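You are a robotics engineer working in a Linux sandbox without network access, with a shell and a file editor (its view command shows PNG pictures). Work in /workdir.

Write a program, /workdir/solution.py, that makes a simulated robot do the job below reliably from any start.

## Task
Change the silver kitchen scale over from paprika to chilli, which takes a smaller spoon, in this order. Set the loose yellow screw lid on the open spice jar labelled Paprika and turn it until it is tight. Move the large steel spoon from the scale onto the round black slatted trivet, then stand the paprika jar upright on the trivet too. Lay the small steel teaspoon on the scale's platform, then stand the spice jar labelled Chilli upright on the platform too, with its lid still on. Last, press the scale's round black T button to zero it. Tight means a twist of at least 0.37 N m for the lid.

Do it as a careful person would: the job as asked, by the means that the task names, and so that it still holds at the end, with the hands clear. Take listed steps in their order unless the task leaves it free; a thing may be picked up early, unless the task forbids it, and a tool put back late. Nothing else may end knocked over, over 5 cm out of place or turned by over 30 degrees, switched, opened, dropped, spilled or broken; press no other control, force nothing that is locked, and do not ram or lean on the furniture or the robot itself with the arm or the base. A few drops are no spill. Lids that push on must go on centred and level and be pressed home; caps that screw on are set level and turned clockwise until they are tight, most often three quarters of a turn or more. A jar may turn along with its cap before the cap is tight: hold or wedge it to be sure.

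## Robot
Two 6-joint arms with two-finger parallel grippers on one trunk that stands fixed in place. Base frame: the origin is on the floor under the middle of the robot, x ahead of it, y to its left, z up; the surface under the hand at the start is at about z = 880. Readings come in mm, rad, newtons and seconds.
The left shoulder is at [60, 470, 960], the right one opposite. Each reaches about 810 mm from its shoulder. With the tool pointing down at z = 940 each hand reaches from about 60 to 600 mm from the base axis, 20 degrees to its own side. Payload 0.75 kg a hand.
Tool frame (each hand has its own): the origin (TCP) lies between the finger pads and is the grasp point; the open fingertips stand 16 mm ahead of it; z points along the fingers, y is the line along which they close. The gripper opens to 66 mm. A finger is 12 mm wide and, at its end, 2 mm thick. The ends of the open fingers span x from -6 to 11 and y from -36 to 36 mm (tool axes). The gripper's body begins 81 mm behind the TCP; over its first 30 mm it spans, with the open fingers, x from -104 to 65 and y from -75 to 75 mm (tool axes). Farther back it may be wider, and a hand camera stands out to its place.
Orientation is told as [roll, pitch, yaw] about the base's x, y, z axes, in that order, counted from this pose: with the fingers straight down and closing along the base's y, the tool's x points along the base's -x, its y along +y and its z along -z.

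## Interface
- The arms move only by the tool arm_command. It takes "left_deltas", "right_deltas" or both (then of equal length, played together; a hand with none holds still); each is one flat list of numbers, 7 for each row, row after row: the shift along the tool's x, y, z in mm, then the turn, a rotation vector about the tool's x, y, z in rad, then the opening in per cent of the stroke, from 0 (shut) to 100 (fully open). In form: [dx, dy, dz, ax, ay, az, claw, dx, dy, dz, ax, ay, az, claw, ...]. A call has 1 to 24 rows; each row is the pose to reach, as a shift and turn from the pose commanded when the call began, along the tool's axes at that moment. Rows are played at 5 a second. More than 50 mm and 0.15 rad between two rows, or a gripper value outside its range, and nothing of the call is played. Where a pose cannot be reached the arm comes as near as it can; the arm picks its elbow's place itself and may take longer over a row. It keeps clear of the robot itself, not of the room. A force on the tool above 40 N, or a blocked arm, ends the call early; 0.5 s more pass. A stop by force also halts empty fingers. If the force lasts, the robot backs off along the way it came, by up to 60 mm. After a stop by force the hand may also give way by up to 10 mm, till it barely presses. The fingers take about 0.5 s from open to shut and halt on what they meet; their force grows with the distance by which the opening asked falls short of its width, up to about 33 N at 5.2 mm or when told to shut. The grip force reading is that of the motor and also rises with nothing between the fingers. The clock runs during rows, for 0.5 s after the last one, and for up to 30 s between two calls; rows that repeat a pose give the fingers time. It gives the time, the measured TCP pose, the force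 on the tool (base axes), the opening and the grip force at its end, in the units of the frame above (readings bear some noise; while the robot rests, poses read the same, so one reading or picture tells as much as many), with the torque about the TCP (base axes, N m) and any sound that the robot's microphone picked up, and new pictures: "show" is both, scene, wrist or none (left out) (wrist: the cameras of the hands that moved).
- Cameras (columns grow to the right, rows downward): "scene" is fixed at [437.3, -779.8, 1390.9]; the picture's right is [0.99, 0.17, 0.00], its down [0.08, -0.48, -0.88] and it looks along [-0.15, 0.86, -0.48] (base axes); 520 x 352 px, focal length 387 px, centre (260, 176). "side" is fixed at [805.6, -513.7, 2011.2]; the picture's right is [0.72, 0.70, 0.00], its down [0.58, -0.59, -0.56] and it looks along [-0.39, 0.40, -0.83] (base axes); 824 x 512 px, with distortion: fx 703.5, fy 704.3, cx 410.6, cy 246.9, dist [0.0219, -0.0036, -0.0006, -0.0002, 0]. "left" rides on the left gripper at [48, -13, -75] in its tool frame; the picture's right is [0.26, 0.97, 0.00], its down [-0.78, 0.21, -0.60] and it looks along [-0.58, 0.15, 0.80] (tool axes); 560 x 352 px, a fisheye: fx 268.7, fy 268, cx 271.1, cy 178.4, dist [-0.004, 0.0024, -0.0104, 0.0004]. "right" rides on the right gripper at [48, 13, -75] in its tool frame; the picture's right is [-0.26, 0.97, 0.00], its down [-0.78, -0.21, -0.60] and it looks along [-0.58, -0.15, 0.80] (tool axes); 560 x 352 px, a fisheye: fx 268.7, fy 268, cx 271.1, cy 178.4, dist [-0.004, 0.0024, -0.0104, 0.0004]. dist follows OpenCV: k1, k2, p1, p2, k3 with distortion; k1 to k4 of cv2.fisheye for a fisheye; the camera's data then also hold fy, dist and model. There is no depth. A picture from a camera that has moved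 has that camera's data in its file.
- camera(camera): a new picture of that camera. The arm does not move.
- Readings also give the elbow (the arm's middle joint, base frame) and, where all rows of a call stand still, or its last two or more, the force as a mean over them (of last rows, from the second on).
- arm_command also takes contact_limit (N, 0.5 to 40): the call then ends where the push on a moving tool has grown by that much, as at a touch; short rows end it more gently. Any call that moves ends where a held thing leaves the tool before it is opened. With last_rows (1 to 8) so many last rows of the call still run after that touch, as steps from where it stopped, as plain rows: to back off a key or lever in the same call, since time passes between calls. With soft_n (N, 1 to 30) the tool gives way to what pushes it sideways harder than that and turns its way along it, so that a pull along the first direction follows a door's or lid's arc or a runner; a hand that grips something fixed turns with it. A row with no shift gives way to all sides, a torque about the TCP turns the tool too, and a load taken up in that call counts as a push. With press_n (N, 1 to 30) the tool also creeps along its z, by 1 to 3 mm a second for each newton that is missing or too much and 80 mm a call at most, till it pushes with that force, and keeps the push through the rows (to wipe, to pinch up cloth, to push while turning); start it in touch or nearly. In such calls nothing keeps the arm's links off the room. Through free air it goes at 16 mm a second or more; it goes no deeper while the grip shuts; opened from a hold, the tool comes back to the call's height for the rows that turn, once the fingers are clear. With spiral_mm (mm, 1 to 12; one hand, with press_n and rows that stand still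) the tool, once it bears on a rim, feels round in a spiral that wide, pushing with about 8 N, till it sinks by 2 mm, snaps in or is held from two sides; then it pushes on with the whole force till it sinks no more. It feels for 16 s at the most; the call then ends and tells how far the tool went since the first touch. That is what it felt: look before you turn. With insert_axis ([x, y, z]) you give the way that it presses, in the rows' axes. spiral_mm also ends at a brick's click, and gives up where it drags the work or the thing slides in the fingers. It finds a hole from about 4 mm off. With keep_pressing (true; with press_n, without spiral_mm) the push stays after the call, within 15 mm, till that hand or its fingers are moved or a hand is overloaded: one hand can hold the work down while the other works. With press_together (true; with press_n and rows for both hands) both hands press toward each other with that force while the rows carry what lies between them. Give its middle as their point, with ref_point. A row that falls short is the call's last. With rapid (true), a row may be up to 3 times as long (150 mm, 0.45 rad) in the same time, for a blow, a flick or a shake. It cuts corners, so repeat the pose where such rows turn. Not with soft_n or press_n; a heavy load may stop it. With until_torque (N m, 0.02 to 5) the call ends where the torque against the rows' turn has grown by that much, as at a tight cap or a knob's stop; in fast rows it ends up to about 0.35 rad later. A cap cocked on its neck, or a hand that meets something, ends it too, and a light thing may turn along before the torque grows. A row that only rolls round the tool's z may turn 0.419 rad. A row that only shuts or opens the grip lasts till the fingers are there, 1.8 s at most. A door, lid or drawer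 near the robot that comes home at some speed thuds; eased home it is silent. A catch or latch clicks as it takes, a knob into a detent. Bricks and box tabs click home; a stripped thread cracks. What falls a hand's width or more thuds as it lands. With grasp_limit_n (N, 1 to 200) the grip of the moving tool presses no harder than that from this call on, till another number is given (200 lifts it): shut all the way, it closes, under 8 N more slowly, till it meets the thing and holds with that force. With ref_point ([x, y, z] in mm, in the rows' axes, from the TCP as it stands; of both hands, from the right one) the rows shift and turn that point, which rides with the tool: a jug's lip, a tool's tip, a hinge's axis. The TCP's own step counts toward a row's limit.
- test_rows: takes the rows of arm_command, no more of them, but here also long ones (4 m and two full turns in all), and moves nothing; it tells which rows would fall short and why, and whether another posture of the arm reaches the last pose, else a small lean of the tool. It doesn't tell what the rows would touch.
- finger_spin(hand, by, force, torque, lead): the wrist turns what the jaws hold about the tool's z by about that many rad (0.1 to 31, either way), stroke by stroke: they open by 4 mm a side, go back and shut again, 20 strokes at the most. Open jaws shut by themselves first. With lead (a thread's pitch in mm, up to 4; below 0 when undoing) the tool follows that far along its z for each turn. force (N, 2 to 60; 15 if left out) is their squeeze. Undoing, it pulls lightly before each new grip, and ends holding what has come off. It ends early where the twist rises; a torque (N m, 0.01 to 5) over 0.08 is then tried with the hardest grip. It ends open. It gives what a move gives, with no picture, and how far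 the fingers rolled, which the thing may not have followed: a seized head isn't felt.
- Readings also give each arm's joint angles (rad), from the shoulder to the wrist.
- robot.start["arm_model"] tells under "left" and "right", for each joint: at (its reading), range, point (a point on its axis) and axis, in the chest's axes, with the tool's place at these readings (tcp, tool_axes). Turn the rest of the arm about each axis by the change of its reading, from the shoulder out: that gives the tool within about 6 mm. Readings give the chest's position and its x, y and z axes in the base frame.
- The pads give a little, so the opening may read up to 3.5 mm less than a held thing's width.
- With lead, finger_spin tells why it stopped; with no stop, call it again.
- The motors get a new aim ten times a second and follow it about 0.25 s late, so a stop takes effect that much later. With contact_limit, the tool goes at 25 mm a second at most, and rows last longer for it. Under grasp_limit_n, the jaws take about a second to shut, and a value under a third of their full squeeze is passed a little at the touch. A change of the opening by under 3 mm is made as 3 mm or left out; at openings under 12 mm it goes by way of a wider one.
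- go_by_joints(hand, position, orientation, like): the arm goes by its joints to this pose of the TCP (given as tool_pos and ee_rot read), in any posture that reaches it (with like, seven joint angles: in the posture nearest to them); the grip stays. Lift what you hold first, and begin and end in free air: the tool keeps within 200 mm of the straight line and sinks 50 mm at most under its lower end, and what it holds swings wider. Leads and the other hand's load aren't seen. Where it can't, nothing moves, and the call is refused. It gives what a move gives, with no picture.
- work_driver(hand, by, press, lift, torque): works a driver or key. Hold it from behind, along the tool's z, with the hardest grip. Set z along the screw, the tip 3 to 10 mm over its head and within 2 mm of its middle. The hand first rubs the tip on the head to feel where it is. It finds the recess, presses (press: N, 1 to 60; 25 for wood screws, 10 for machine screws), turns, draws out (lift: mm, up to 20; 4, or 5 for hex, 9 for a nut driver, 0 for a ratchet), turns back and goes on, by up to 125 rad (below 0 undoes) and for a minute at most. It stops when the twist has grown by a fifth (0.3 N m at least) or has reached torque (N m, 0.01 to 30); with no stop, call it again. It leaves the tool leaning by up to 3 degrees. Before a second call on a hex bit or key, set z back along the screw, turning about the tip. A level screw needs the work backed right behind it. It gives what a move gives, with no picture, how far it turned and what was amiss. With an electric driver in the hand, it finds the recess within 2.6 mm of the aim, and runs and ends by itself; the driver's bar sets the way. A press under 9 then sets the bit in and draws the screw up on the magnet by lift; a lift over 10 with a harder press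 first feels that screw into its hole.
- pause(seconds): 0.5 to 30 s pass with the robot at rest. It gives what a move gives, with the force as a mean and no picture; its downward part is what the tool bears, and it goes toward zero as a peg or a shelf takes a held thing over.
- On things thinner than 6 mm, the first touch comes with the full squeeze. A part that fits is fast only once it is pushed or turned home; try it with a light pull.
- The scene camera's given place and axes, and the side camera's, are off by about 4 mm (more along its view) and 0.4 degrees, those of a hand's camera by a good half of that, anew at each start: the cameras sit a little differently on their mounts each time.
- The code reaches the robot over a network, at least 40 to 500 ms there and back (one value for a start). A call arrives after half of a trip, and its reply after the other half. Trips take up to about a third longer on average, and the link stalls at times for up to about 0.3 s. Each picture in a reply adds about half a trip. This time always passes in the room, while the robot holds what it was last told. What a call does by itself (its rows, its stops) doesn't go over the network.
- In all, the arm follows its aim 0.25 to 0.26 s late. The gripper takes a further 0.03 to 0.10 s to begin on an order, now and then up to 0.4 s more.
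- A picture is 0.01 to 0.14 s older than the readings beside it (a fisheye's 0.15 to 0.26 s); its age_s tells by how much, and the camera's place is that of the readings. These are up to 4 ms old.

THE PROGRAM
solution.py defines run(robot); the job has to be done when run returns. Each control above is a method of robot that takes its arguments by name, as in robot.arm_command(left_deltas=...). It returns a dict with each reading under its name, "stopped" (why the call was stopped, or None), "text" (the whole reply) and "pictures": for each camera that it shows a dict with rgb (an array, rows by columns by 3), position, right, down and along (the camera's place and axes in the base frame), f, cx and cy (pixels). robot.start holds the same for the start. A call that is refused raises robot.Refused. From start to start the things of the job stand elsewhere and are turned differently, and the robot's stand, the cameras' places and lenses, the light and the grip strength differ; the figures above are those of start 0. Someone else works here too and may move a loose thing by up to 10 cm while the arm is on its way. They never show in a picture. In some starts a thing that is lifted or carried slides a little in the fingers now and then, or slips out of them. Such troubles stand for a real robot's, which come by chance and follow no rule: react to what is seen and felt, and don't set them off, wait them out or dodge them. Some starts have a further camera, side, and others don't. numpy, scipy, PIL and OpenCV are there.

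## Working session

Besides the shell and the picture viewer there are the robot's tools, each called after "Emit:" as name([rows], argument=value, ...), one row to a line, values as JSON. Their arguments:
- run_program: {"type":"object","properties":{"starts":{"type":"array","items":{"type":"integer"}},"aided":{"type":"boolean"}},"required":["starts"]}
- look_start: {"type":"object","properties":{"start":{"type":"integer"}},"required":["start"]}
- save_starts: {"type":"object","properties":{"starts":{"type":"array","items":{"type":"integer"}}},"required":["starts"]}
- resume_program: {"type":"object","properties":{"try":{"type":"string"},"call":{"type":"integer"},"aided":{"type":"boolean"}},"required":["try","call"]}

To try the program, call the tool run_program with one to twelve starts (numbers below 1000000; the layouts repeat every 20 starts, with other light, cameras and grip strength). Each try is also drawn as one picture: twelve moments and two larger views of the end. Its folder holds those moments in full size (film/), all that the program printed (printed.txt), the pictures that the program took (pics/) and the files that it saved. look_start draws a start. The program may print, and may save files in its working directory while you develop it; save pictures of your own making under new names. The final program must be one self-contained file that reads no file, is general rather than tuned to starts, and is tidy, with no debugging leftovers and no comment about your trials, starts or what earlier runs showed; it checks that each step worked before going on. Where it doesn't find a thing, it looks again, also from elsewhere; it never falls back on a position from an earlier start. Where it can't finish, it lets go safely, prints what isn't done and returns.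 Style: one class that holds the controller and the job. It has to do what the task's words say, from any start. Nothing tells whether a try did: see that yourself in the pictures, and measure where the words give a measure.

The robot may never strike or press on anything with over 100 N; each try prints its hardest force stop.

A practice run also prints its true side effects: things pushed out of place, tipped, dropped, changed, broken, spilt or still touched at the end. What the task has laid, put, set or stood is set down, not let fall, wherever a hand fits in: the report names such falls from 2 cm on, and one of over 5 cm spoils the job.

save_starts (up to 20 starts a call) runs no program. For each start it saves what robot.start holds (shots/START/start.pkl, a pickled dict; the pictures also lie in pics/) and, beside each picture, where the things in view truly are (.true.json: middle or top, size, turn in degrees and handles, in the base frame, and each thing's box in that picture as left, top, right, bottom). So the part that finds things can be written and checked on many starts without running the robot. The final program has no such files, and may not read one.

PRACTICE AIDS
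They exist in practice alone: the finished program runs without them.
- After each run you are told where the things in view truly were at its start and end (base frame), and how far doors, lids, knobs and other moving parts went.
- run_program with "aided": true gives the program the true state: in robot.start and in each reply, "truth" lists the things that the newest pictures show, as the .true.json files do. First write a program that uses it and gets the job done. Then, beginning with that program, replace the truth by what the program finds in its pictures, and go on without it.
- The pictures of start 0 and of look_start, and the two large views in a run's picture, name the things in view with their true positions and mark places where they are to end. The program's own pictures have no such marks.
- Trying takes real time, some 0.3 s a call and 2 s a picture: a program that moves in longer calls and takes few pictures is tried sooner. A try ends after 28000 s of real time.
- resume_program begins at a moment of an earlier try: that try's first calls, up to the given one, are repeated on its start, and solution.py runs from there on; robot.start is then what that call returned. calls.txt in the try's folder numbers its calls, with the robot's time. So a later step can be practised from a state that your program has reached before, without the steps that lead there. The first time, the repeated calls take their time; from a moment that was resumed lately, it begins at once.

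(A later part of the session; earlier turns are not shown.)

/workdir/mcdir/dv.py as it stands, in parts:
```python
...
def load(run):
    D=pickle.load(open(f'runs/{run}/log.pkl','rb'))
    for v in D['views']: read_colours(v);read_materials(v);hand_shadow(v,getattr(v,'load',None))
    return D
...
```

```bash
cd /workdir; cat src/c_world.py; cat src/b_ctrl.py
```

```text
    # ------------------------------------------- knowing where the things are

    def others(self, *things):
        """The things whose places are known, but for these and those in a hand."""
        left_out = [*things, *(arm.held for arm in self.arms.values())]
        return [thing for thing in self.things if thing.place is not None and not any(thing is out for out in left_out)]

    def level_at(self, places):
        """The height of the surface at some places; not a number outside the work area."""
        level = np.where((beside(places, self.counter) < 0) & (beside(places, self.clutter) > -40), TABLE, np.nan)
        for base in (self.scale, self.trivet):
            level = np.where(beside(places, base) < 0, base.place[2], level)
        return level

    def sightings(self, thing, views, around):
        """Where some views show this thing: (sureness, place, heading). Less will do where it is expected."""
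        if thing.kind == "scale":
            return find_scale(views)
        if thing.kind == "trivet":
            return find_trivet(views, around)
        loose = self.others(thing, self.counter, self.clutter, self.scale, self.trivet)
        if thing.kind == "spoon":
            views = [read_steel(view, self.counter, self.scale, self.trivet, loose) for view in views]
        spot, fit, sure = FINDERS[thing.kind]
        guesses, found = [] if thing.place is None else [(thing.place, thing.yaw)], []
        for level in (SCALE_TOP,) if thing is self.spoon and thing.place is None else (TABLE, SCALE_TOP):
            spots = spot(views, thing.size, level, around, lambda grid: self.level_at(grid) == level)
            guesses += [(at_height(place, level), yaw) for score, place, yaw in spots if score > 0.1]
        for guess in guesses:
            share, place, yaw = fit(views, thing.size, *guess)
            expected = thing.place is None or not moved(thing, place, yaw, 14.0)
            if all(apart(place, other.place) > 15 for other in loose):
                found.append((share / sure / (0.65 if expected else 0.85 if place[2] > TABLE else 1), place, yaw))
        return [seen for seen in found if seen[0] > 1]

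    def locate(self, thing, views, anywhere=False):
        """Take a thing's place from some views, and tell whether they show it."""
        found = self.sightings(thing, views, None if anywhere or thing.place is None else thing.place)
        if found:
            _, thing.place, thing.yaw = max(found, key=lambda seen: seen[0])
            thing.lost = False
        return bool(found)

    def miss(self, thing):
        """It is a setback if a thing does not show where it should, unless it was missed there before and not gone."""
        if not thing.faint:
            thing.lost = True
            raise RuntimeError("the %s is not where it was" % thing.name)

    def confirm(self, thing, views, slack=14.0):
        """Refine a thing's place from some views; it is a setback if it has moved."""
        place, yaw = thing.place, thing.yaw
        if not self.locate(thing, views):
            self.miss(thing)
        elif moved(thing, place, yaw, slack):
            raise RuntimeError("the %s has moved" % thing.name)

    def overview(self, see):
        """Views of the whole work area, taken one by one with `see`."""
        for hand, side in (("right", 1), ("left", -1)):
            for x, y, z, yaw, lean in OUTLOOKS:
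                self.travel(self.arms[hand], np.array([x, side * y, TABLE + z, side * yaw * DEG, lean * DEG]))
                yield see(self.arms[hand])

    def view_of(self, place, turned=0.0):
        """A view of a place and what is round it, by the nearer hand, turned so far from its arm's heading."""
        arm = self.arms["left" if place[1] > 0 else "right"]
        yaw = bearing(place - arm.point[1]) + turned
        stance = np.r_[place - 60 * heading(yaw), yaw, 0]
        outward = stance[:3] - arm.point[1]
        stance[:2] += unit(outward[:2]) * max(200 - np.linalg.norm(outward[:2]), 0)
        self.travel(arm, raised(arm, stance, TABLE + 205))
        return self.look(arm)

    def look_around(self, thing):
        """Look for a thing from several sides of its last place; tells whether it was seen."""
        views, last, missed = [], thing.place, thing.lost
        for turned in (0.0, 1.2, -1.2):
            views.append(self.view_of(last, turned))
            if self.locate(thing, views) or len(views) > 1 and self.locate(thing, views[-1:]):
                thing.faint = missed and apart(last, thing.place) < 8
                return True
        return False

    def find(self, thing):
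        """Look for a thing round its last place, then all over the work area."""
        if thing.place is None or not self.look_around(thing):
            if not self.locate(thing, list(self.overview(self.look)), anywhere=True):
                thing.lost, self.setbacks = True, self.setbacks + 2
                raise RuntimeError("the %s is nowhere to be seen" % thing.name)

    def survey(self):
        """Map the counter and find the job's things on it. What lies behind the scale counts as taken up."""
        views = [self.snap(arm, self.robot.start["pictures"][arm.hand]) for arm in self.arms.values()]
        views += self.overview(self.snap)
        self.build_map(views)
        self.counter.place, self.counter.yaw = find_counter_edge(views)
        for thing in self.things[2:]:
            if not self.locate(thing, views):
                self.find(thing)
            if thing is self.scale:
                depth = SCALE_HALF[0] - beside(thing.place, self.counter)
                self.clutter.place = in_axes(self.counter.place, self.counter.yaw, depth, 0, 25)
                self.clutter.yaw = self.counter.yaw

    # ------------------------------------------------------------ planning

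    def rate(self, arm, thing, poses, ignoring=()):
        """For each pose (x, y, z, heading) of a thing and each way to grip it, the best stance and its ease.

        For a thing in the hand, the only way is the one in which it is held.
        """
        headings, held = poses[:, 3, None, None], arm.held is thing
        if thing.kind == "spoon":
            yaw = headings + (arm.twist if held else np.repeat([0, math.pi], 5)[:, None])
            lean = np.tile([0, 15, -15, 30, -30], 2) * DEG
        else:
            yaw, lean = np.arange(24) * 15 * DEG, np.array([0, 15, 30]) * DEG
        stances = gripping(thing, poses[:, None, None, :3], headings, yaw, arm.lean if held else lean[:, None])
        usable = within_reach(arm, stances) & within_reach(arm, shifted(stances, 35 * UP))
        near, hand, things = stances[usable], hand_points(MM_PER_CLAW * thing.claw), self.others(thing, self.clutter, *ignoring)
        way_up = np.linspace(near, hovering(arm, near), 4)[:3]
        clear = np.min([room(carried(step, hand), things, poses[0, 2]) for step in way_up], axis=0)
        strain = 150 / np.clip(clear, 3, 30) + 14 * abs(near[:, 4]) + 1.5 * wrist_turn(arm, near) ** 2
        ease = np.full(usable.shape, -np.inf)
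        ease[usable] = np.where(clear > 3, -strain, -np.inf)
        best = ease.argmax(2)[..., None]
        return np.take_along_axis(stances, best[..., None], 2)[:, :, 0], np.take_along_axis(ease, best, 2)[..., 0]

    def elbow_room(self, thing, poses):
        """For each pose of a thing, how far it would be from the others and from the counter's edge."""
        skin = in_axes(poses[:, None, :3], poses[:, 3:], *thing.skin.T)
        return np.minimum(room(skin, self.others(thing), poses[0, 2]), -beside(skin, self.counter).max(1))

    def free_poses(self, thing, middle, span):
        """Poses on the bare counter, within `span` of a point, with room for a thing."""
        steps = np.arange(-span, span + 1, 20.0)
        headings = np.arange(24) * 15 * DEG if thing.kind == "spoon" else [0.0]
        poses = np.array([(middle[0] + dx, middle[1] + dy, TABLE, yaw) for dx in steps for dy in steps for yaw in headings])
        clear = self.elbow_room(thing, poses)
        return poses[clear >= min(14, clear.max())]

    def plan_leg(self, thing, goals, ignoring=()):
        """The next leg of a thing's way to one of its goals, straight there or to where a hand can take it on.

        Gives the arm, its stances to pick and to put, and the thing's pose there. After setbacks it varies
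        the grip, and where there is no room the fingers open less the next time.
        """
        here, legs = np.array([[*thing.place, thing.yaw]]), []
        picks = [self.rate(arm, thing, here) for arm in self.arms.values()]
        puts = [self.rate(arm, thing, goals, ignoring) for arm in self.arms.values()]

        def consider(poses, ratings, onward):
            for arm, (pick, pick_ease), (put, put_ease) in zip(self.arms.values(), picks, ratings):
                ease = pick_ease + put_ease + onward[:, None] + self.setbacks * np.cos(self.setbacks * np.arange(pick.shape[1]))
                k, grip = np.unravel_index(ease.argmax(), ease.shape)
                legs.append((ease[k, grip], arm, pick[0, grip], put[k, grip], poses[k]))

        consider(goals, puts, -0.3 * np.arange(len(goals)))
        if max(leg[0] for leg in legs) < -45:
            stops = self.free_poses(thing, (self.counter.place[0] + 140, 0), 140)
            ratings = [self.rate(arm, thing, stops) for arm in self.arms.values()]
            onward = np.max([(ease + put[1].max(0)).max(1) for (_, ease), put in zip(ratings, puts)], axis=0)
            way = sum(np.linalg.norm(stops[:, :2] - end[0, :2], axis=1) for end in (here, goals))
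            consider(stops, ratings, onward - 150 / np.minimum(self.elbow_room(thing, stops), 40) - 0.02 * way - 10)
        ease, *leg = max(legs, key=lambda leg: leg[0])
        if not np.isfinite(ease):
            thing.lost, thing.claw = True, max(thing.claw - 15, (thing.width[1] + 3) / MM_PER_CLAW)
            raise RuntimeError("no hand has room to move the %s" % thing.name)
        return leg

    def plan_carry(self, arm, goal):
        """Stances that take the held thing to just above a goal, as low as is safe, round what stands high."""
        start, goal = self.stance(arm), unwound(arm, goal)
        points, things = np.vstack([hand_points(self.gap(arm)), arm.load]), self.others()
        start[2] = goal[2] = TABLE - carried(start, arm.load)[:, 2].min() + start[2]
        ys = np.arange(min(start[1], goal[1]) - 100, max(start[1], goal[1]) + 101, 40)
        detours = [[np.array([self.counter.place[0] + x, y, start[2], yaw, start[4]])]
                   for x in range(30, 300, 35) for y in ys for yaw in (start[3], goal[3], (start[3] + goal[3]) / 2)]
        for margin in (12, 6):
            routes = []
            for via in [[]] + detours:
                stances = np.vstack([start, between([start, *via, goal], 15.0)])
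                lift = maximum_filter1d(lift_needed(carried(stances, points), things, margin), 5, mode="nearest")
                stances[:, 2] += lift
                if within_reach(arm, stances, 6.0).all():
                    if not via and lift.max() < CLEARANCE + 30:
                        return stances
                    routes.append((15 * len(stances) + 4 * lift.max() + 6 * lift.mean(), stances))
            if routes:
                return min(routes, key=lambda route: route[0])[1]
        raise RuntimeError("there is no way to carry the %s" % arm.held.name)

    # ------------------------------------------------------ picking and putting

    def holds(self, arm):
        return arm.held.width[0] < self.gap(arm) < arm.held.width[1]

    def check_hold(self, arm):
        if not self.holds(arm):
            raise RuntimeError("the %s is not properly in the hand" % arm.held.name)

    def pick(self, arm, thing, stance):
        """Grip a thing much as planned, after a look from above and a last one from close by."""
        arm.twist, arm.lean = stance[3] - thing.yaw, stance[4]

        def grip():
            return gripping(thing, thing.place, thing.yaw, thing.yaw + arm.twist, arm.lean)

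        self.set_claw(arm, 100.0)
        self.travel(arm, hovering(arm, stance, 45 * (thing.kind == "spoon")))
        self.confirm(thing, [self.look(arm)])
        self.set_claw(arm, thing.claw)
        self.go(arm, hovering(arm, grip()), drawn_back(grip(), 60 if thing.kind == "jar" else 32))
        view = self.look(arm)
        if thing.kind == "spoon":
            view = read_steel(view, self.counter, self.scale, self.trivet, [])
            fit, *pose = fit_spoon([view], thing.size, thing.place, thing.yaw, whole=False)
            note('    handle %.2f' % fit, pose[0], np.degrees(pose[1]).round())
            if fit > 0.25:
                thing.place, thing.yaw = pose
            else:
                self.miss(thing)
        else:
            self.confirm(thing, [view], 6.0)
        self.settle(arm, drawn_back(grip(), 55 if thing.kind == "jar" else 25), 3.0)
        stance = grip()
        if thing.kind == "spoon":
            # Fingertips that drag on the surface as they shut roll a spoon over, so they feel for the surface first.
            self.settle(arm, shifted(stance, 6 * UP), 1.5)
            stance = shifted(stance, (self.touch_down(arm, stance, depth=8.0) + 2.2) * UP)
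        self.settle(arm, stance)
        self.set_claw(arm, 0.0, 13 if thing.kind == "lid" else 200)
        place, axes = self.pose(arm)
        thing.faint = False
        arm.held, arm.load = thing, (in_axes(thing.place, thing.yaw, *thing.skin.T) - place) @ axes
        self.check_hold(arm)

    def carry(self, arm, goal):
        self.go(arm, *self.plan_carry(arm, goal), stride=16.0)
        self.check_hold(arm)

    def open_hand(self, arm, claw):
        """Ease off what the hand presses on, and open it."""
        self.follow(arm, [self.joints(arm)])
        self.set_claw(arm, claw)
        arm.held = arm.load = None

    def withdraw(self, arm, behind=0.0):
        """Lift the open hand clear."""
        here = self.stance(arm)
        self.go(arm, drawn_back(here, 25), hovering(arm, here), hovering(arm, here, behind), stride=20.0)
        self.set_claw(arm, 100.0)

    def has_slid(self, arm, view):
        """Whether the held jar has slid or swung between the fingers; if so, take down how it sits there now."""
        place, axes = view.tool
        shift, foot, tilt = gauge_jar(view, place + axes @ arm.load[:12].mean(0), arm.held.size)
        note('    slid %.1f tilt %.1f' % (shift, np.degrees(tilt)))
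        if shift > 5:
            arm.load = (foot + arm.held.skin @ turn(tilt * axes[:, 1]).T - place) @ axes
            arm.lean += tilt
        return shift > 5

    def put(self, arm, stance, pose):
        """Carry the held thing to a pose, make sure of it and of what it is to rest on, and set it down."""
        thing = arm.held
        for _ in range(4):
            stance = shifted(stance, (in_axes(pose[:3], pose[3], *thing.skin.T) - carried(stance, arm.load)).mean(0))
< truncated lines 271-313 >
... the poses that goals() gives, until arrived() says so."""
        for _ in range(4):
            if thing.lost:
                self.find(thing)
            if arrived():
                return
            self.make_room(thing)
            arm, pick, put, pose = self.plan_leg(thing, goals())
            self.pick(arm, thing, pick)
            self.put(arm, put, pose)
        raise RuntimeError("the %s does not get to its place" % thing.name)

    def recover(self):
        """After a setback: set down whatever may still be held, and lift the hands clear."""
        for arm in self.arms.values():
            thing = arm.held
            if thing is not None and self.holds(arm):
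                self.set_aside(arm)
            elif thing is not None:
                thing.place, thing.lost = at_height(self.pose(arm)[0], TABLE), True
                self.open_hand(arm, 100.0)
                self.withdraw(arm)
            if arm.steadying:
                self.stop_steadying(arm)

    def set_aside(self, arm):
        """Put the held thing on the nearest free spot of the counter."""
        here = self.stance(arm)
        poses = self.free_poses(arm.held, here, 200)
        stances, ease = self.rate(arm, arm.held, poses)
        ease = ease[:, 0] - 0.1 * np.linalg.norm(poses[:, :2] - here[:2], axis=1)
        best = (ease + self.setbacks * np.cos(self.setbacks * np.arange(len(poses)))).argmax()
        self.put(arm, stances[best, 0], poses[best])

    def lower_loads(self):
        """As a last resort, lower what is still held onto what is under it and let go."""
        for arm in self.arms.values():
            if arm.held is not None:
                here = self.stance(arm)
                self.touch_down(arm, here, depth=here[2] - TABLE - 16)
                self.open_hand(arm, 100.0)
                self.withdraw(arm)


class ScaleChangeover:
    """The controller of both arms and the job they do."""

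    def __init__(self, robot):
        self.robot = robot
        self.now = robot.start
        self.arms = {hand: make_arm(robot.start, hand) for hand in HANDS}
        self.certainty = np.diag(np.tile(CALIBRATION_SPREAD, 2) ** -2.0)
        self.grain_sum = np.zeros(MAP_SHAPE, np.float32)
        self.grain_weight = np.zeros(MAP_SHAPE, np.float32)
        self.turned, self.setbacks = 0.0, 0
        for arm in self.arms.values():
            self.lose_aim(arm)
        self.things = [make_thing(*made) for made in (
            ("counter", "counter"), ("back of the counter", "counter"), ("scale", "scale"), ("trivet", "trivet"),
            ("lid", "lid", LID_HEIGHT), ("chilli jar", "jar", CLOSED_HEIGHT), ("paprika jar", "open jar", JAR_HEIGHT),
            ("large spoon", "spoon"), ("teaspoon", "spoon", TEASPOON))]
        (self.counter, self.clutter, self.scale, self.trivet,
         self.lid, self.chilli, self.paprika, self.spoon, self.teaspoon) = self.things

    # ------------------------------------------------------------ moving

    def call(self, control, **arguments):
        self.now = getattr(self.robot, control)(**arguments)
        return self.now

    def joints(self, arm):
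        """Joint readings, refined by the tool's reading, which is finer."""
        q = np.array(self.now[arm.hand + "_joint angles"])[JOINTS]
        axes = Rotation.from_euler("xyz", self.now[arm.hand + "_ee_rot"]).as_matrix() @ DOWN
        fine = unchain(arm, np.array(self.now[arm.hand + "_tool_pos"]), axes, q, margin=-0.003)
        return q if fine is None or np.abs(fine - q).max() > 0.01 else fine

    def pose(self, arm):
        return true_pose(arm, self.joints(arm))

    def stance(self, arm):
        place, axes = self.pose(arm)
        yaw = bearing(axes[:, 1]) - math.pi / 2
        return unwound(arm, np.r_[place, yaw, math.atan2(axes[:, 2] @ heading(yaw), -axes[2, 2])])

    def aimed_joints(self, arm):
        q = self.joints(arm)
        aimed = unchain(arm, *arm.aim, q)
        return q if aimed is None or np.abs(aimed - q).max() > 0.2 else aimed

    def lose_aim(self, arm):
        """After the robot has changed the command by itself, take it to be where the arm is."""
        arm.aim, arm.adrift = chain(arm, self.joints(arm))[:2], True

    def with_lead(self, arm, path):
        """Commands for a path of joint readings, ahead of each joint by its dead band."""
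        held = self.joints(arm)
        middle, half = dead_band(arm, held)
        side, commands = np.clip((self.aimed_joints(arm) - held - middle) / half, -1, 1), []
        arm.ways = np.zeros(6)
        for q in path:
            middle, half = dead_band(arm, q)
            moves = np.abs(q - held) > [0.03 * DEG, 0.1 * DEG, 0.08 * DEG, 0.1 * DEG, 0.1 * DEG, 0.15 * DEG]
            side, arm.ways = (np.where(moves, np.sign(q - held), old) for old in (side, arm.ways))
            held = np.where(moves, q, held)
            commands.append(held + middle + side * half)
        return commands

    def torques(self, arm):
        """The torques of the shoulder and the elbow; the force reading is reckoned from them for the wrist's middle."""
        _, _, points, axes = chain(arm, self.joints(arm))
        return np.cross(points[4] - points[1:3], axes[1:3]) @ self.now[arm.hand + "_ft_force"] / 1000

    def mend_aim(self, arm):
        """After a move through free air, put what the dead band does not explain down to the command."""
        q, aimed = self.joints(arm), self.aimed_joints(arm)
        middle, half = dead_band(arm, q)
        lead = aimed - q - middle
        side = np.where(arm.ways != 0, arm.ways, lead / half)
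        side[1:3] = 1.2 * (2 * self.torques(arm) - SLIP_UP - SLIP_DOWN) / (SLIP_DOWN - SLIP_UP)
        error = lead - np.clip(side, -1, 1) * half
        arm.aim, arm.adrift = chain(arm, aimed - (1.0 if arm.adrift else 0.8) * error)[:2], False

    def joint_path(self, arm, stances, stride):
        """Joint readings, row by row, along straight legs through some stances."""
        q, path = self.joints(arm), []
        for stance in between([self.stance(arm)] + [unwound(arm, stance) for stance in stances], stride):
            goal = joints_for(arm, stance[:3], tool_axes(stance), q)
            if goal is None or np.abs(goal - q).max() > 0.7:
                raise RuntimeError("a pose is out of the %s arm's reach" % arm.hand)
            (here, before), (there, after) = chain(arm, q)[:2], chain(arm, goal)[:2]
            count = math.ceil(max(np.linalg.norm(there - here) / 36, np.linalg.norm(turn_vector(before.T @ after)) / 0.12, 1))
            path, q = path + list(np.linspace(q, goal, count + 1)[1:]), goal
        return path

    def go(self, arm, *stances, stride=30.0, free=True):
        """Take the tool through some stances; `free` says that it touches nothing on the way."""
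        self.follow(arm, self.joint_path(arm, stances, stride))
        if free:
            self.mend_aim(arm)

    def follow(self, arm, path):
        commands = self.with_lead(arm, path + path[-1:])
        arm.parked = False
        for first in range(0, len(commands), 24):
            rows, (place, axes) = [], arm.aim
            for command in commands[first:first + 24]:
                arm.aim = chain(arm, command)[:2]
                rows += np.r_[axes.T @ (arm.aim[0] - place), turn_vector(axes.T @ arm.aim[1]), arm.claw].tolist()
            reply = self.call("arm_command", **{arm.hand + "_deltas": rows})
            if reply["stopped"] or "out of reach" in reply["text"]:
                self.lose_aim(arm)
                raise RuntimeError("the %s arm stopped short: %s" % (arm.hand, reply["stopped"] or "out of reach"))

    def settle(self, arm, stance, within=1.0, tries=4):
        """Bring the tool to a stance through free air and trim it there."""
        for _ in range(tries):
            place, axes = self.pose(arm)
            twist = turn_vector(tool_axes(stance) @ axes.T)
            if max(np.linalg.norm(stance[:3] - place), 100 * np.linalg.norm(twist)) < within:
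                break
            self.go(arm, stance, stride=15.0)

    def travel(self, arm, stance):
        """Take an empty hand over everything to a stance, with the other hand out of the way."""
        for other in self.arms.values():
            if other is not arm:
                self.park(other)
        here = self.stance(arm)
        self.go(arm, raised(arm, here, max(here[2], TRAVEL)), raised(arm, stance, max(stance[2], TRAVEL)), stance)

    def park(self, arm):
        if not arm.parked and not arm.steadying:
            here, side = self.stance(arm), 1 if arm.hand == "left" else -1
            self.go(arm, raised(arm, here, max(here[2], TRAVEL)), np.array([280, 360 * side, TABLE + 220, -0.3 * side, 0]))
            arm.parked = True

    def park_both(self):
        for arm in self.arms.values():
            self.park(arm)

    def set_claw(self, arm, claw, force=200):
        if claw != arm.claw:
            arm.claw = claw
            self.call("arm_command", **{arm.hand + "_deltas": ([0.0] * 6 + [claw]) * 3}, grasp_limit_n=force)

    def gap(self, arm):
        return self.now[arm.hand + "_finger_gap"]

    def touch_down(self, arm, stance, push=1.1, depth=15.0):
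        """Lower the tool toward a stance until a joint pushes so many N m; gives how far above the stance that is."""
        for height in np.arange(5.0 if self.stance(arm)[2] > stance[2] + 7 else 2.5, -depth, -2.5):
            self.go(arm, shifted(stance, height * UP), free=False)
            reached = self.stance(arm)[2] - stance[2]
            note('      step %.1f %.1f' % (height, reached), self.torques(arm) - SLIP_DOWN, (self.stance(arm) - stance)[:2])
            if (self.torques(arm) - SLIP_DOWN).max() > push and reached > height + 0.5:
                break
            self.mend_aim(arm)
        return reached

    # ------------------------------------------- knowing where the hands are

    def snap(self, arm, picture=None):
        """A view from a hand's camera, placed by the arm's calibration alone."""
        picture = picture or self.robot.camera(camera=arm.hand)["pictures"][arm.hand]
        view = make_view(picture, arm, self.joints(arm), self.gap(arm))
        read_colours(view)
        read_materials(view)
        pose_view(view)
        hand_shadow(view, arm.load)
        return view

    def adjust(self, views, ties, tolerances):
        """Fit both arms' calibrations and the views' poses to grain matches.

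        A tie is (view index, its sight lines, other view index, its sight lines), or has None
        and map points for the last two. Gives the matches that agree and the new certainty.
        """
        size, arms = len(CALIBRATION_SPREAD), list(self.arms.values())
        prior = block_diag(self.certainty, *[np.diag(POSE_SPREAD ** -2.0)] * len(views))
        mean = np.r_[self.anchor, np.zeros(6 * len(views))]
        state = np.concatenate([arm.calibration for arm in arms] + [view.residue for view in views])
        for tolerance in tolerances:
            slopes = np.zeros((len(views), 6, len(state)))
            for k, view in enumerate(views):
                first = size * HANDS.index(view.arm.hand)
                slopes[k, :, first:first + size] = calibrated(view.arm, view.q)[2]
                slopes[k, :, 2 * size + 6 * k:2 * size + 6 * k + 6] = np.eye(6)
            normal, pull, agreed = prior.copy(), prior @ (mean - state), np.zeros(len(views), int)
            for a, lines, b, others in ties:
                points, slope = on_counter(views[a], lines)
                slope = slope @ slopes[a]
                if b is not None:
                    others, other_slope = on_counter(views[b], others)
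                    slope = slope - other_slope @ slopes[b]
                miss = others[:, :2] - points
                distance = np.linalg.norm(miss, axis=1)
                weight = np.repeat((1 + (distance / tolerance) ** 2) ** -2.0 / max(tolerance, 0.7) ** 2, 2)
                slope = slope.reshape(-1, len(state))
                normal += slope.T @ (slope * weight[:, None])
                pull += slope.T @ (miss.ravel() * weight)
                agreed[[a] if b is None else [a, b]] += (distance < 1.5).sum()
            state = state + np.linalg.solve(normal, pull)
            for k, arm in enumerate(arms):
                arm.calibration = state[k * size:(k + 1) * size]
            for view, residue in zip(views, state[2 * size:].reshape(-1, 6)):
                view.residue = residue
                pose_view(view)
        return agreed, np.linalg.inv(np.linalg.inv(normal)[:2 * size, :2 * size])

    def add_to_map(self, view):
        band, weight = grain_of(view)
        weight = weight * (self.grain_weight < 0.6)
        self.grain_sum += band * weight
        self.grain_weight += weight

    def build_map(self, views):
        """Tie the first views together by the grain; that also calibrates the arms."""
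        for arm in self.arms.values():
            arm.camera_place = fit_mount([view for view in views if view.arm is arm])[0]
        for view in views:
            pose_view(view)
            hand_shadow(view)
        self.anchor = np.zeros(2 * len(CALIBRATION_SPREAD))
        for same_arm, reach, step, tolerances in ((True, 24, 36, (20, 10, 5, 3, 2)), (False, 24, 36, (20, 10, 5, 3, 2)),
                                                  (False, 5, 28, (2, 1, 1, 1))):
            grains, ties = [grain_of(view) for view in views], []
            for a, first in enumerate(views):
                for b, second in enumerate(views[:a]):
                    if first.arm is second.arm or not same_arm:
                        own, other = match_grain(grains[a], grains[b], reach, step)
                        ties.append((a, sight_lines(first, own), b, sight_lines(second, other)))
            agreed, certainty = self.adjust(views, ties, tolerances)
        self.certainty, self.anchor = certainty, np.concatenate([arm.calibration for arm in self.arms.values()])
        for view, count in zip(views, agreed):
            if count >= 30:
                self.add_to_map(view)

    def look(self, arm):
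        """A view placed by the grain map; it also corrects the arm's idea of its pose."""
        view = self.snap(arm)
        known = self.grain_sum / (self.grain_weight + 1e-6), self.grain_weight
        for reach, tolerances in ((10, (8, 4, 2, 1)), (3, (1.5, 1, 1))):
            own, other = match_grain(grain_of(view), known, reach, 12 if view.place[2] < TABLE + 190 else 20)
            agreed, certainty = self.adjust([view], [(0, sight_lines(view, own), None, other)], tolerances)
        self.certainty, self.anchor = certainty, np.concatenate([arm.calibration for arm in self.arms.values()])
        arm.residue = view.residue
        note('  look', view.index, arm.hand, view.tag, 'call', self.n, 't', self.now['clock'], 'n', agreed[0], view.residue[:3])
        if agreed[0] >= 40:
            self.add_to_map(view)
        return view
```

```bash
cd /workdir; sed -n 262,316p src/c_world.py; grep -n "def gauge_jar" -A32 src/a_see.py; grep -n "def gripping" -B2 -A22 src/*.py; cat src/z_dev.py; ls runs/023_start405/pics | grep png | tr '\n' ' '
```

```text
            arm.load = (foot + arm.held.skin @ turn(tilt * axes[:, 1]).T - place) @ axes
            arm.lean += tilt
        return shift > 5

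    def put(self, arm, stance, pose):
        """Carry the held thing to a pose, make sure of it and of what it is to rest on, and set it down."""
        thing = arm.held
        for _ in range(4):
            stance = shifted(stance, (in_axes(pose[:3], pose[3], *thing.skin.T) - carried(stance, arm.load)).mean(0))
            self.carry(arm, stance)
            self.settle(arm, shifted(stance, CLEARANCE * UP), 2.0)
            view = self.look(arm)
            self.check_hold(arm)
            if thing.kind != "jar" or not self.has_slid(arm, view):
                break
            stances, ease = self.rate(arm, thing, pose[None])
            if not np.isfinite(ease[0, 0]):
                raise RuntimeError("the hand has no room to stand the %s upright" % thing.name)
            stance = stances[0, 0]
        if beside(pose[:3], self.trivet) < 0 and not shows_trivet(view, self.trivet, self.counter):
            self.miss(self.trivet)
        self.set_down(arm, stance, pose)

    def set_down(self, arm, stance, pose):
        """Lower the held thing, let go and see where it has come to rest. The fingertips stay off the surface."""
        thing = arm.held
        self.touch_down(arm, stance, depth=-1.0 if thing.kind == "spoon" else 15.0)
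        thing.place, thing.yaw, thing.lost = pose[:3], pose[3], True
        self.open_hand(arm, thing.claw)
        self.withdraw(arm, 45 * (thing.kind == "spoon"))
        views = [self.look(arm)]
        if beside(thing.place, self.trivet) < 0:
            self.locate(self.trivet, views)
        if not self.locate(thing, views):
            self.find(thing)

    def make_room(self, thing):
        """Where a jar on the counter leaves the hands no room to grip a spoon or the lid, stand it farther off."""
        here = np.array([[*thing.place, thing.yaw]])
        if thing.kind == "jar" or any(np.isfinite(self.rate(arm, thing, here)[1]).any() for arm in self.arms.values()):
            return
        for jar in sorted(self.others(thing), key=lambda other: apart(other.place, thing.place)):
            if jar.kind == "jar" and jar.place[2] == TABLE and apart(jar.place, thing.place) < 130:
                poses = self.free_poses(jar, jar.place, 160)
                poses = poses[np.linalg.norm(poses[:, :2] - thing.place[:2], axis=1) > 150]
                arm, pick, put, pose = self.plan_leg(jar, poses[np.argsort(np.linalg.norm(poses[:, :3] - jar.place, axis=1))])
                self.pick(arm, jar, pick)
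                self.put(arm, put, pose)
                return

    def bring(self, thing, goals, arrived):
        """Move a thing, leg by leg, to one of the poses that goals() gives, until arrived() says so."""
        for _ in range(4):
            if thing.lost:
                self.find(thing)
152:def gauge_jar(view, foot, height):
153-    """How a held jar, last known to be upright on this foot, has moved: its lid's shift, its new foot and its tilt ahead."""
154-    view = SimpleNamespace(**vars(view))
155-    hand_shadow(view)
156-    view.clear *= ~grow(view.yellow > 0.5, 9)
157-    (place, axes), colour = view.tool, masked(view, np.dstack([view.light, view.red, view.warm / 2]))
158-    pad, length = at_height(foot, place[2] - 6), height - LID_HEIGHT / 2
159-    lid = LID_RADIUS - 0.3, 0.8 - LID_HEIGHT / 2, LID_HEIGHT / 2 - 1
160-    body = JAR_RADIUS - 0.5, 2 - length, 60 - length, (True, False), 16
161-
162-    def outline(middle, tilt, cylinder):
163-        probe, back = SimpleNamespace(**vars(view)), turn(-tilt * axes[:, 1])
164-        probe.place, probe.axes = back @ (view.place - middle), back @ view.axes
165-        return cylinder_outline(probe, 0 * middle, *cylinder)
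166-
167-    def lid_fit(guess):
168-        corners = cv2.convexHull(outline(*guess, lid)[0].astype(np.int32))
169-        return (cv2.fillConvexPoly(np.zeros_like(view.yellow), corners, 1) * (view.yellow - 0.5)).sum()
170-
171-    def body_fit(tilt):
172-        pixels, outside = outline(middle, tilt, body)
173-        across = sample(colour, pixels + np.array([-1.5, 1.5, 3.5, 6.5])[:, None, None] * (outside - pixels), np.nan)
174-        changes = np.minimum(np.sqrt(np.linalg.norm(across[::2] - across[1::2], axis=-1)), 0.8)
175-        left, right, end = shown_mean((changes[0] - changes[1]).reshape(3, -1), 0.6)
176-        return (left + right) * end
177-
178-    middle, rough = max(((pad + turn(tilt * axes[:, 1]) @ UP * (foot[2] + length - pad[2] - slide), tilt)
179-                         for slide in range(-12, 41, 4) for tilt in np.arange(-36, 37, 4) * DEG), key=lid_fit)
180-    middle, share = fit_outline(lambda x: [outline(x, rough, lid)], middle, [3, 3, 3], [view.yellow], (16, 8, 4, 4), 0.1)
181-    aslant = (middle - pad) @ np.cross(axes[:, 1], UP), (middle - pad)[2]
182-    tilts = [tilt for tilt in np.arange(-40, 40, 0.3) * DEG if abs(aslant[0] - aslant[1] * math.tan(tilt)) < 8]
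183-    tilt = max(tilts or [rough], key=body_fit)
184-    return (share > 0.3) * np.linalg.norm(middle - foot - length * UP), middle - turn(tilt * axes[:, 1]) @ UP * length, tilt
src/a_things.py-95-
src/a_things.py-96-
src/a_things.py:97:def gripping(thing, place, thing_yaw, yaw, lean):
src/a_things.py-98-    """The stances that grip a thing at a place, for arrays of its headings and the hand's yaws and leans."""
src/a_things.py-99-    thing_yaw, yaw, lean = np.broadcast_arrays(thing_yaw, yaw, lean)
src/a_things.py-100-    stance = np.stack([0 * yaw, 0 * yaw, 6 * abs(np.sin(lean)) * (thing.kind == "spoon"), yaw, lean], -1)
src/a_things.py-101-    stance[..., :3] += in_axes(place, thing_yaw, *thing.hold) - tool_axes(stance) @ thing.pad
src/a_things.py-102-    return stance
src/a_things.py-103-
src/a_things.py-104-
src/a_things.py-105-def wrist_offset(arm, stances):
src/a_things.py-106-    return stances[..., :3] - 200 * tool_axes(stances)[..., 2] - arm.point[1]
src/a_things.py-107-
src/a_things.py-108-
src/a_things.py-109-def wrist_turn(arm, stances):
src/a_things.py-110-    """How far the hand is turned from the arm's own heading."""
src/a_things.py-111-    return wrap(stances[..., 3] - bearing(wrist_offset(arm, stances)))
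src/a_things.py-112-
src/a_things.py-113-
src/a_things.py-114-def unwound(arm, stance):
src/a_things.py-115-    """The stance with its yaw counted the way that the wrist turns to it."""
src/a_things.py-116-    return np.r_[stance[:3], bearing(wrist_offset(arm, stance)) + wrist_turn(arm, stance), stance[4]]
src/a_things.py-117-
src/a_things.py-118-
src/a_things.py-119-def within_reach(arm, stances, slack=0.0):


import pickle, time, traceback, copy, builtins
NOTES=[]
def note(*a): NOTES.append(' '.join(map(str,a)))
np.set_printoptions(precision=1, suppress=True, linewidth=190)
def deg(st): return np.r_[st[:3],np.degrees(st[3:])]
class Dev(ScaleChangeover):
    def __init__(s, robot):
        s.log = []; s.views = []; s.tag = ''; s.n = 0
        super().__init__(robot)
    def call(s, control, **k):
        o = super().call(control, **k); s.n += 1
        s.log.append((control, k, {a: b for a, b in o.items() if a not in ('pictures', 'truth')},
                      {h: (s.stance(a), a.held and a.held.name) for h, a in s.arms.items()}))
        x = [l for l in extra(s) if 'joints allow' not in l]
        if x: note('  !! call', s.n, 't', o['clock'], x)
        return o
    def snap(s, arm, picture=None):
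        v = super().snap(arm, picture); s.n += picture is None
        v.truth = s.now.get('truth'); v.load = arm.load; v.ncall = s.n; v.things = copy.deepcopy(s.things); v.held = arm.held and arm.held.name
        import inspect
        v.tag = '/'.join([f.function for f in inspect.stack(0)[1:5] if f.function not in ('look','snap')][:2]); v.index = len(s.views)
        s.views.append(v)
        if len(s.views) > 14:
            o = s.views[-5]; s.views[-5] = SimpleNamespace(**{k: x for k, x in vars(o).items() if k == "rgb" or not (isinstance(x, np.ndarray) and x.shape[:2] == o.rgb.shape[:2])})
        return v
    def sightings(s, thing, views, around):
        f = super().sightings(thing, views, around)
        note('    see', thing.name, [v.index for v in views][-3:], ['%.2f %s %.0f' % (a, b, np.degrees(c)) for a, b, c in sorted(f, key=lambda x: -x[0])[:3]])
        return f
    def plan_leg(s, thing, goals, ignoring=()):
        t = time.process_time(); r = super().plan_leg(thing, goals, ignoring)
        note('LEG', thing.name, r[0].hand, deg(r[1]), '->', deg(r[2]), '%.1fs' % (time.process_time() - t)); return r
    def plan_carry(s, arm, goal):
        t = time.process_time(); r = super().plan_carry(arm, goal)
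        note('  carry', len(r), 'gap', s.gap(arm), 'z', r[0, 2].round(), r[:, 2].max().round(), 'mid', deg(r[len(r) // 2]), '%.1fs' % (time.process_time() - t)); return r
    def touch_down(s, arm, stance, *a, **k):
        r = super().touch_down(arm, stance, *a, **k); note('  touch %.1f' % r, s.stance(arm)[:2] - stance[:2], s.now[arm.hand + '_ft_force'], 'gap', s.gap(arm)); return r
    def settle(s, arm, stance, within=1.0, tries=4):
        n = s.n; super().settle(arm, stance, within, tries); note('    settle', within, s.n - n, (s.stance(arm) - stance)[:3])
    def save(s):
        V = [SimpleNamespace(**{k: x for k, x in vars(v).items() if k == 'rgb' or not (isinstance(x, np.ndarray) and x.shape[:2] == v.rgb.shape[:2])}) for v in s.views]
        open('notes.txt','w').write('\n'.join(NOTES)+'\n')
        pickle.dump(dict(start=s.robot.start, log=s.log, views=V, arms=s.arms, things=s.things), open('log.pkl', 'wb'))
def run(robot):
    s = Dev(robot)
    try:
        experiment(s)
    except Exception:
        print(traceback.format_exc())
    finally:
        s.save()
def extra(s):
    keys=[k for k in s.now if k!='text']
    return [l for l in s.now['text'].split('\n') if not any(l.startswith(k+':') for k in keys if k!='stopped' and ('left_' in k or 'right_' in k or 'chest' in k or k=='clock'))]
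def state(s,a,what=''):
    p,R=s.pose(a);h=a.hand;o=s.now
    note('#%d'%s.n,what,h,deg(s.stance(a)),'roll %.1f'%np.degrees(R[2,1]),'q',np.degrees(s.joints(a)),'lead',np.degrees(s.aimed_joints(a)-s.joints(a)),'gap',o[h+'_finger_gap'],o[h+'_finger_force'],'F',o[h+'_ft_force'],'M',o[h+'_moment'])
000_left.png 000_right.png 000_scene.png 000_side.png 004_right.png 006_right.png 010_right.png 013_right.png 017_left.png 019_left.png 023_left.png 026_left.png 029_left.png 031_left.png 042_left.png 045_left.png 048_left.png 059_left.png 064_left.png 066_left.png 068_left.png 077_left.png 086_left.png 090_right.png 094_left.png 099_left.png 149_right.png 152_left.png 156_left.png 169_left.png 177_left.png 180_right.png 184_right.png 201_right.png 209_right.png 211_right.png 213_right.png 215_right.png 226_right.png 234_right.png 237_left.png 240_left.png 254_left.png 262_left.png 264_left.png 266_left.png 278_left.png 283_left.png 285_left.png 287_left.png 291_left.png 294_right.png 296_right.png 299_right.png 302_right.png 305_left.png 307_left.png 310_left.png 312_left.png 315_left.png 317_left.png 320_left.png 323_right.png 325_right.png 329_right.png 331_right.png 334_left.png 336_left.png 339_left.png 342_left.png 344_left.png 346_left.png 349_left.png 352_right.png 354_right.png 358_right.png 360_right.png 363_left.png 365_left.png 368_left.png 370_left.png 373_left.png 375_left.png 378_left.png 381_right.png 383_right.png 386_right.png 389_right.png 392_left.png 394_left.png 397_left.png 399_left.png 
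```

```bash
cd /workdir; python3 - <<'E'
import cv2,numpy as np,json
ims=[]
for n in ['262_left','264_left','266_left','278_left','283_left','285_left']:
    im=cv2.imread('runs/023_start405/pics/%s.png'%n);j=json.load(open('runs/023_start405/pics/%s.json'%n))
    print(n,{k:j[k] for k in j if k in('position','along','age_s','clock')})
    cv2.putText(im,n,(5,20),0,.6,(255,255,255),2);ims.append(im)
cv2.imwrite('tmp/a.png',np.vstack([np.hstack(ims[i:i+2]) for i in range(0,6,2)]))
E
grep -n camera runs/023_start405/calls.txt | sed -n 30,48p
```

```text
262_left {'position': [367.1, 273.1, 1104.9], 'along': [0.5516, -0.2736, -0.788], 'age_s': 0.203}
264_left {'position': [245.6, 35.3, 1122.5], 'along': [0.4716, -0.4037, -0.7839], 'age_s': 0.178}
266_left {'position': [255.2, 15.9, 1084.0], 'along': [0.4664, -0.4146, -0.7814], 'age_s': 0.18}
278_left {'position': [379.6, 202.7, 1061.5], 'along': [0.5551, -0.2778, -0.784], 'age_s': 0.204}
283_left {'position': [379.5, 204.0, 1143.7], 'along': [0.5506, -0.2635, -0.7922], 'age_s': 0.191}
285_left {'position': [330.7, 235.2, 1156.4], 'along': [0.5822, -0.2013, -0.7878], 'age_s': 0.199}
170:170 313.5 s camera
177:177 323.3 s camera
179:179 328.4 s camera
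181:181 334.0 s camera
183:183 336.2 s camera
193:193 353.1 s camera
200:200 361.9 s camera
203:203 370.2 s camera
206:206 376.0 s camera
219:219 393.2 s camera
226:226 402.9 s camera
228:228 408.0 s camera
230:230 410.1 s camera
241:241 426.1 s camera
246:246 433.1 s camera
248:248 435.9 s camera
250:250 440.5 s camera
253:253 448.6 s camera
256:256 456.0 s camera
```

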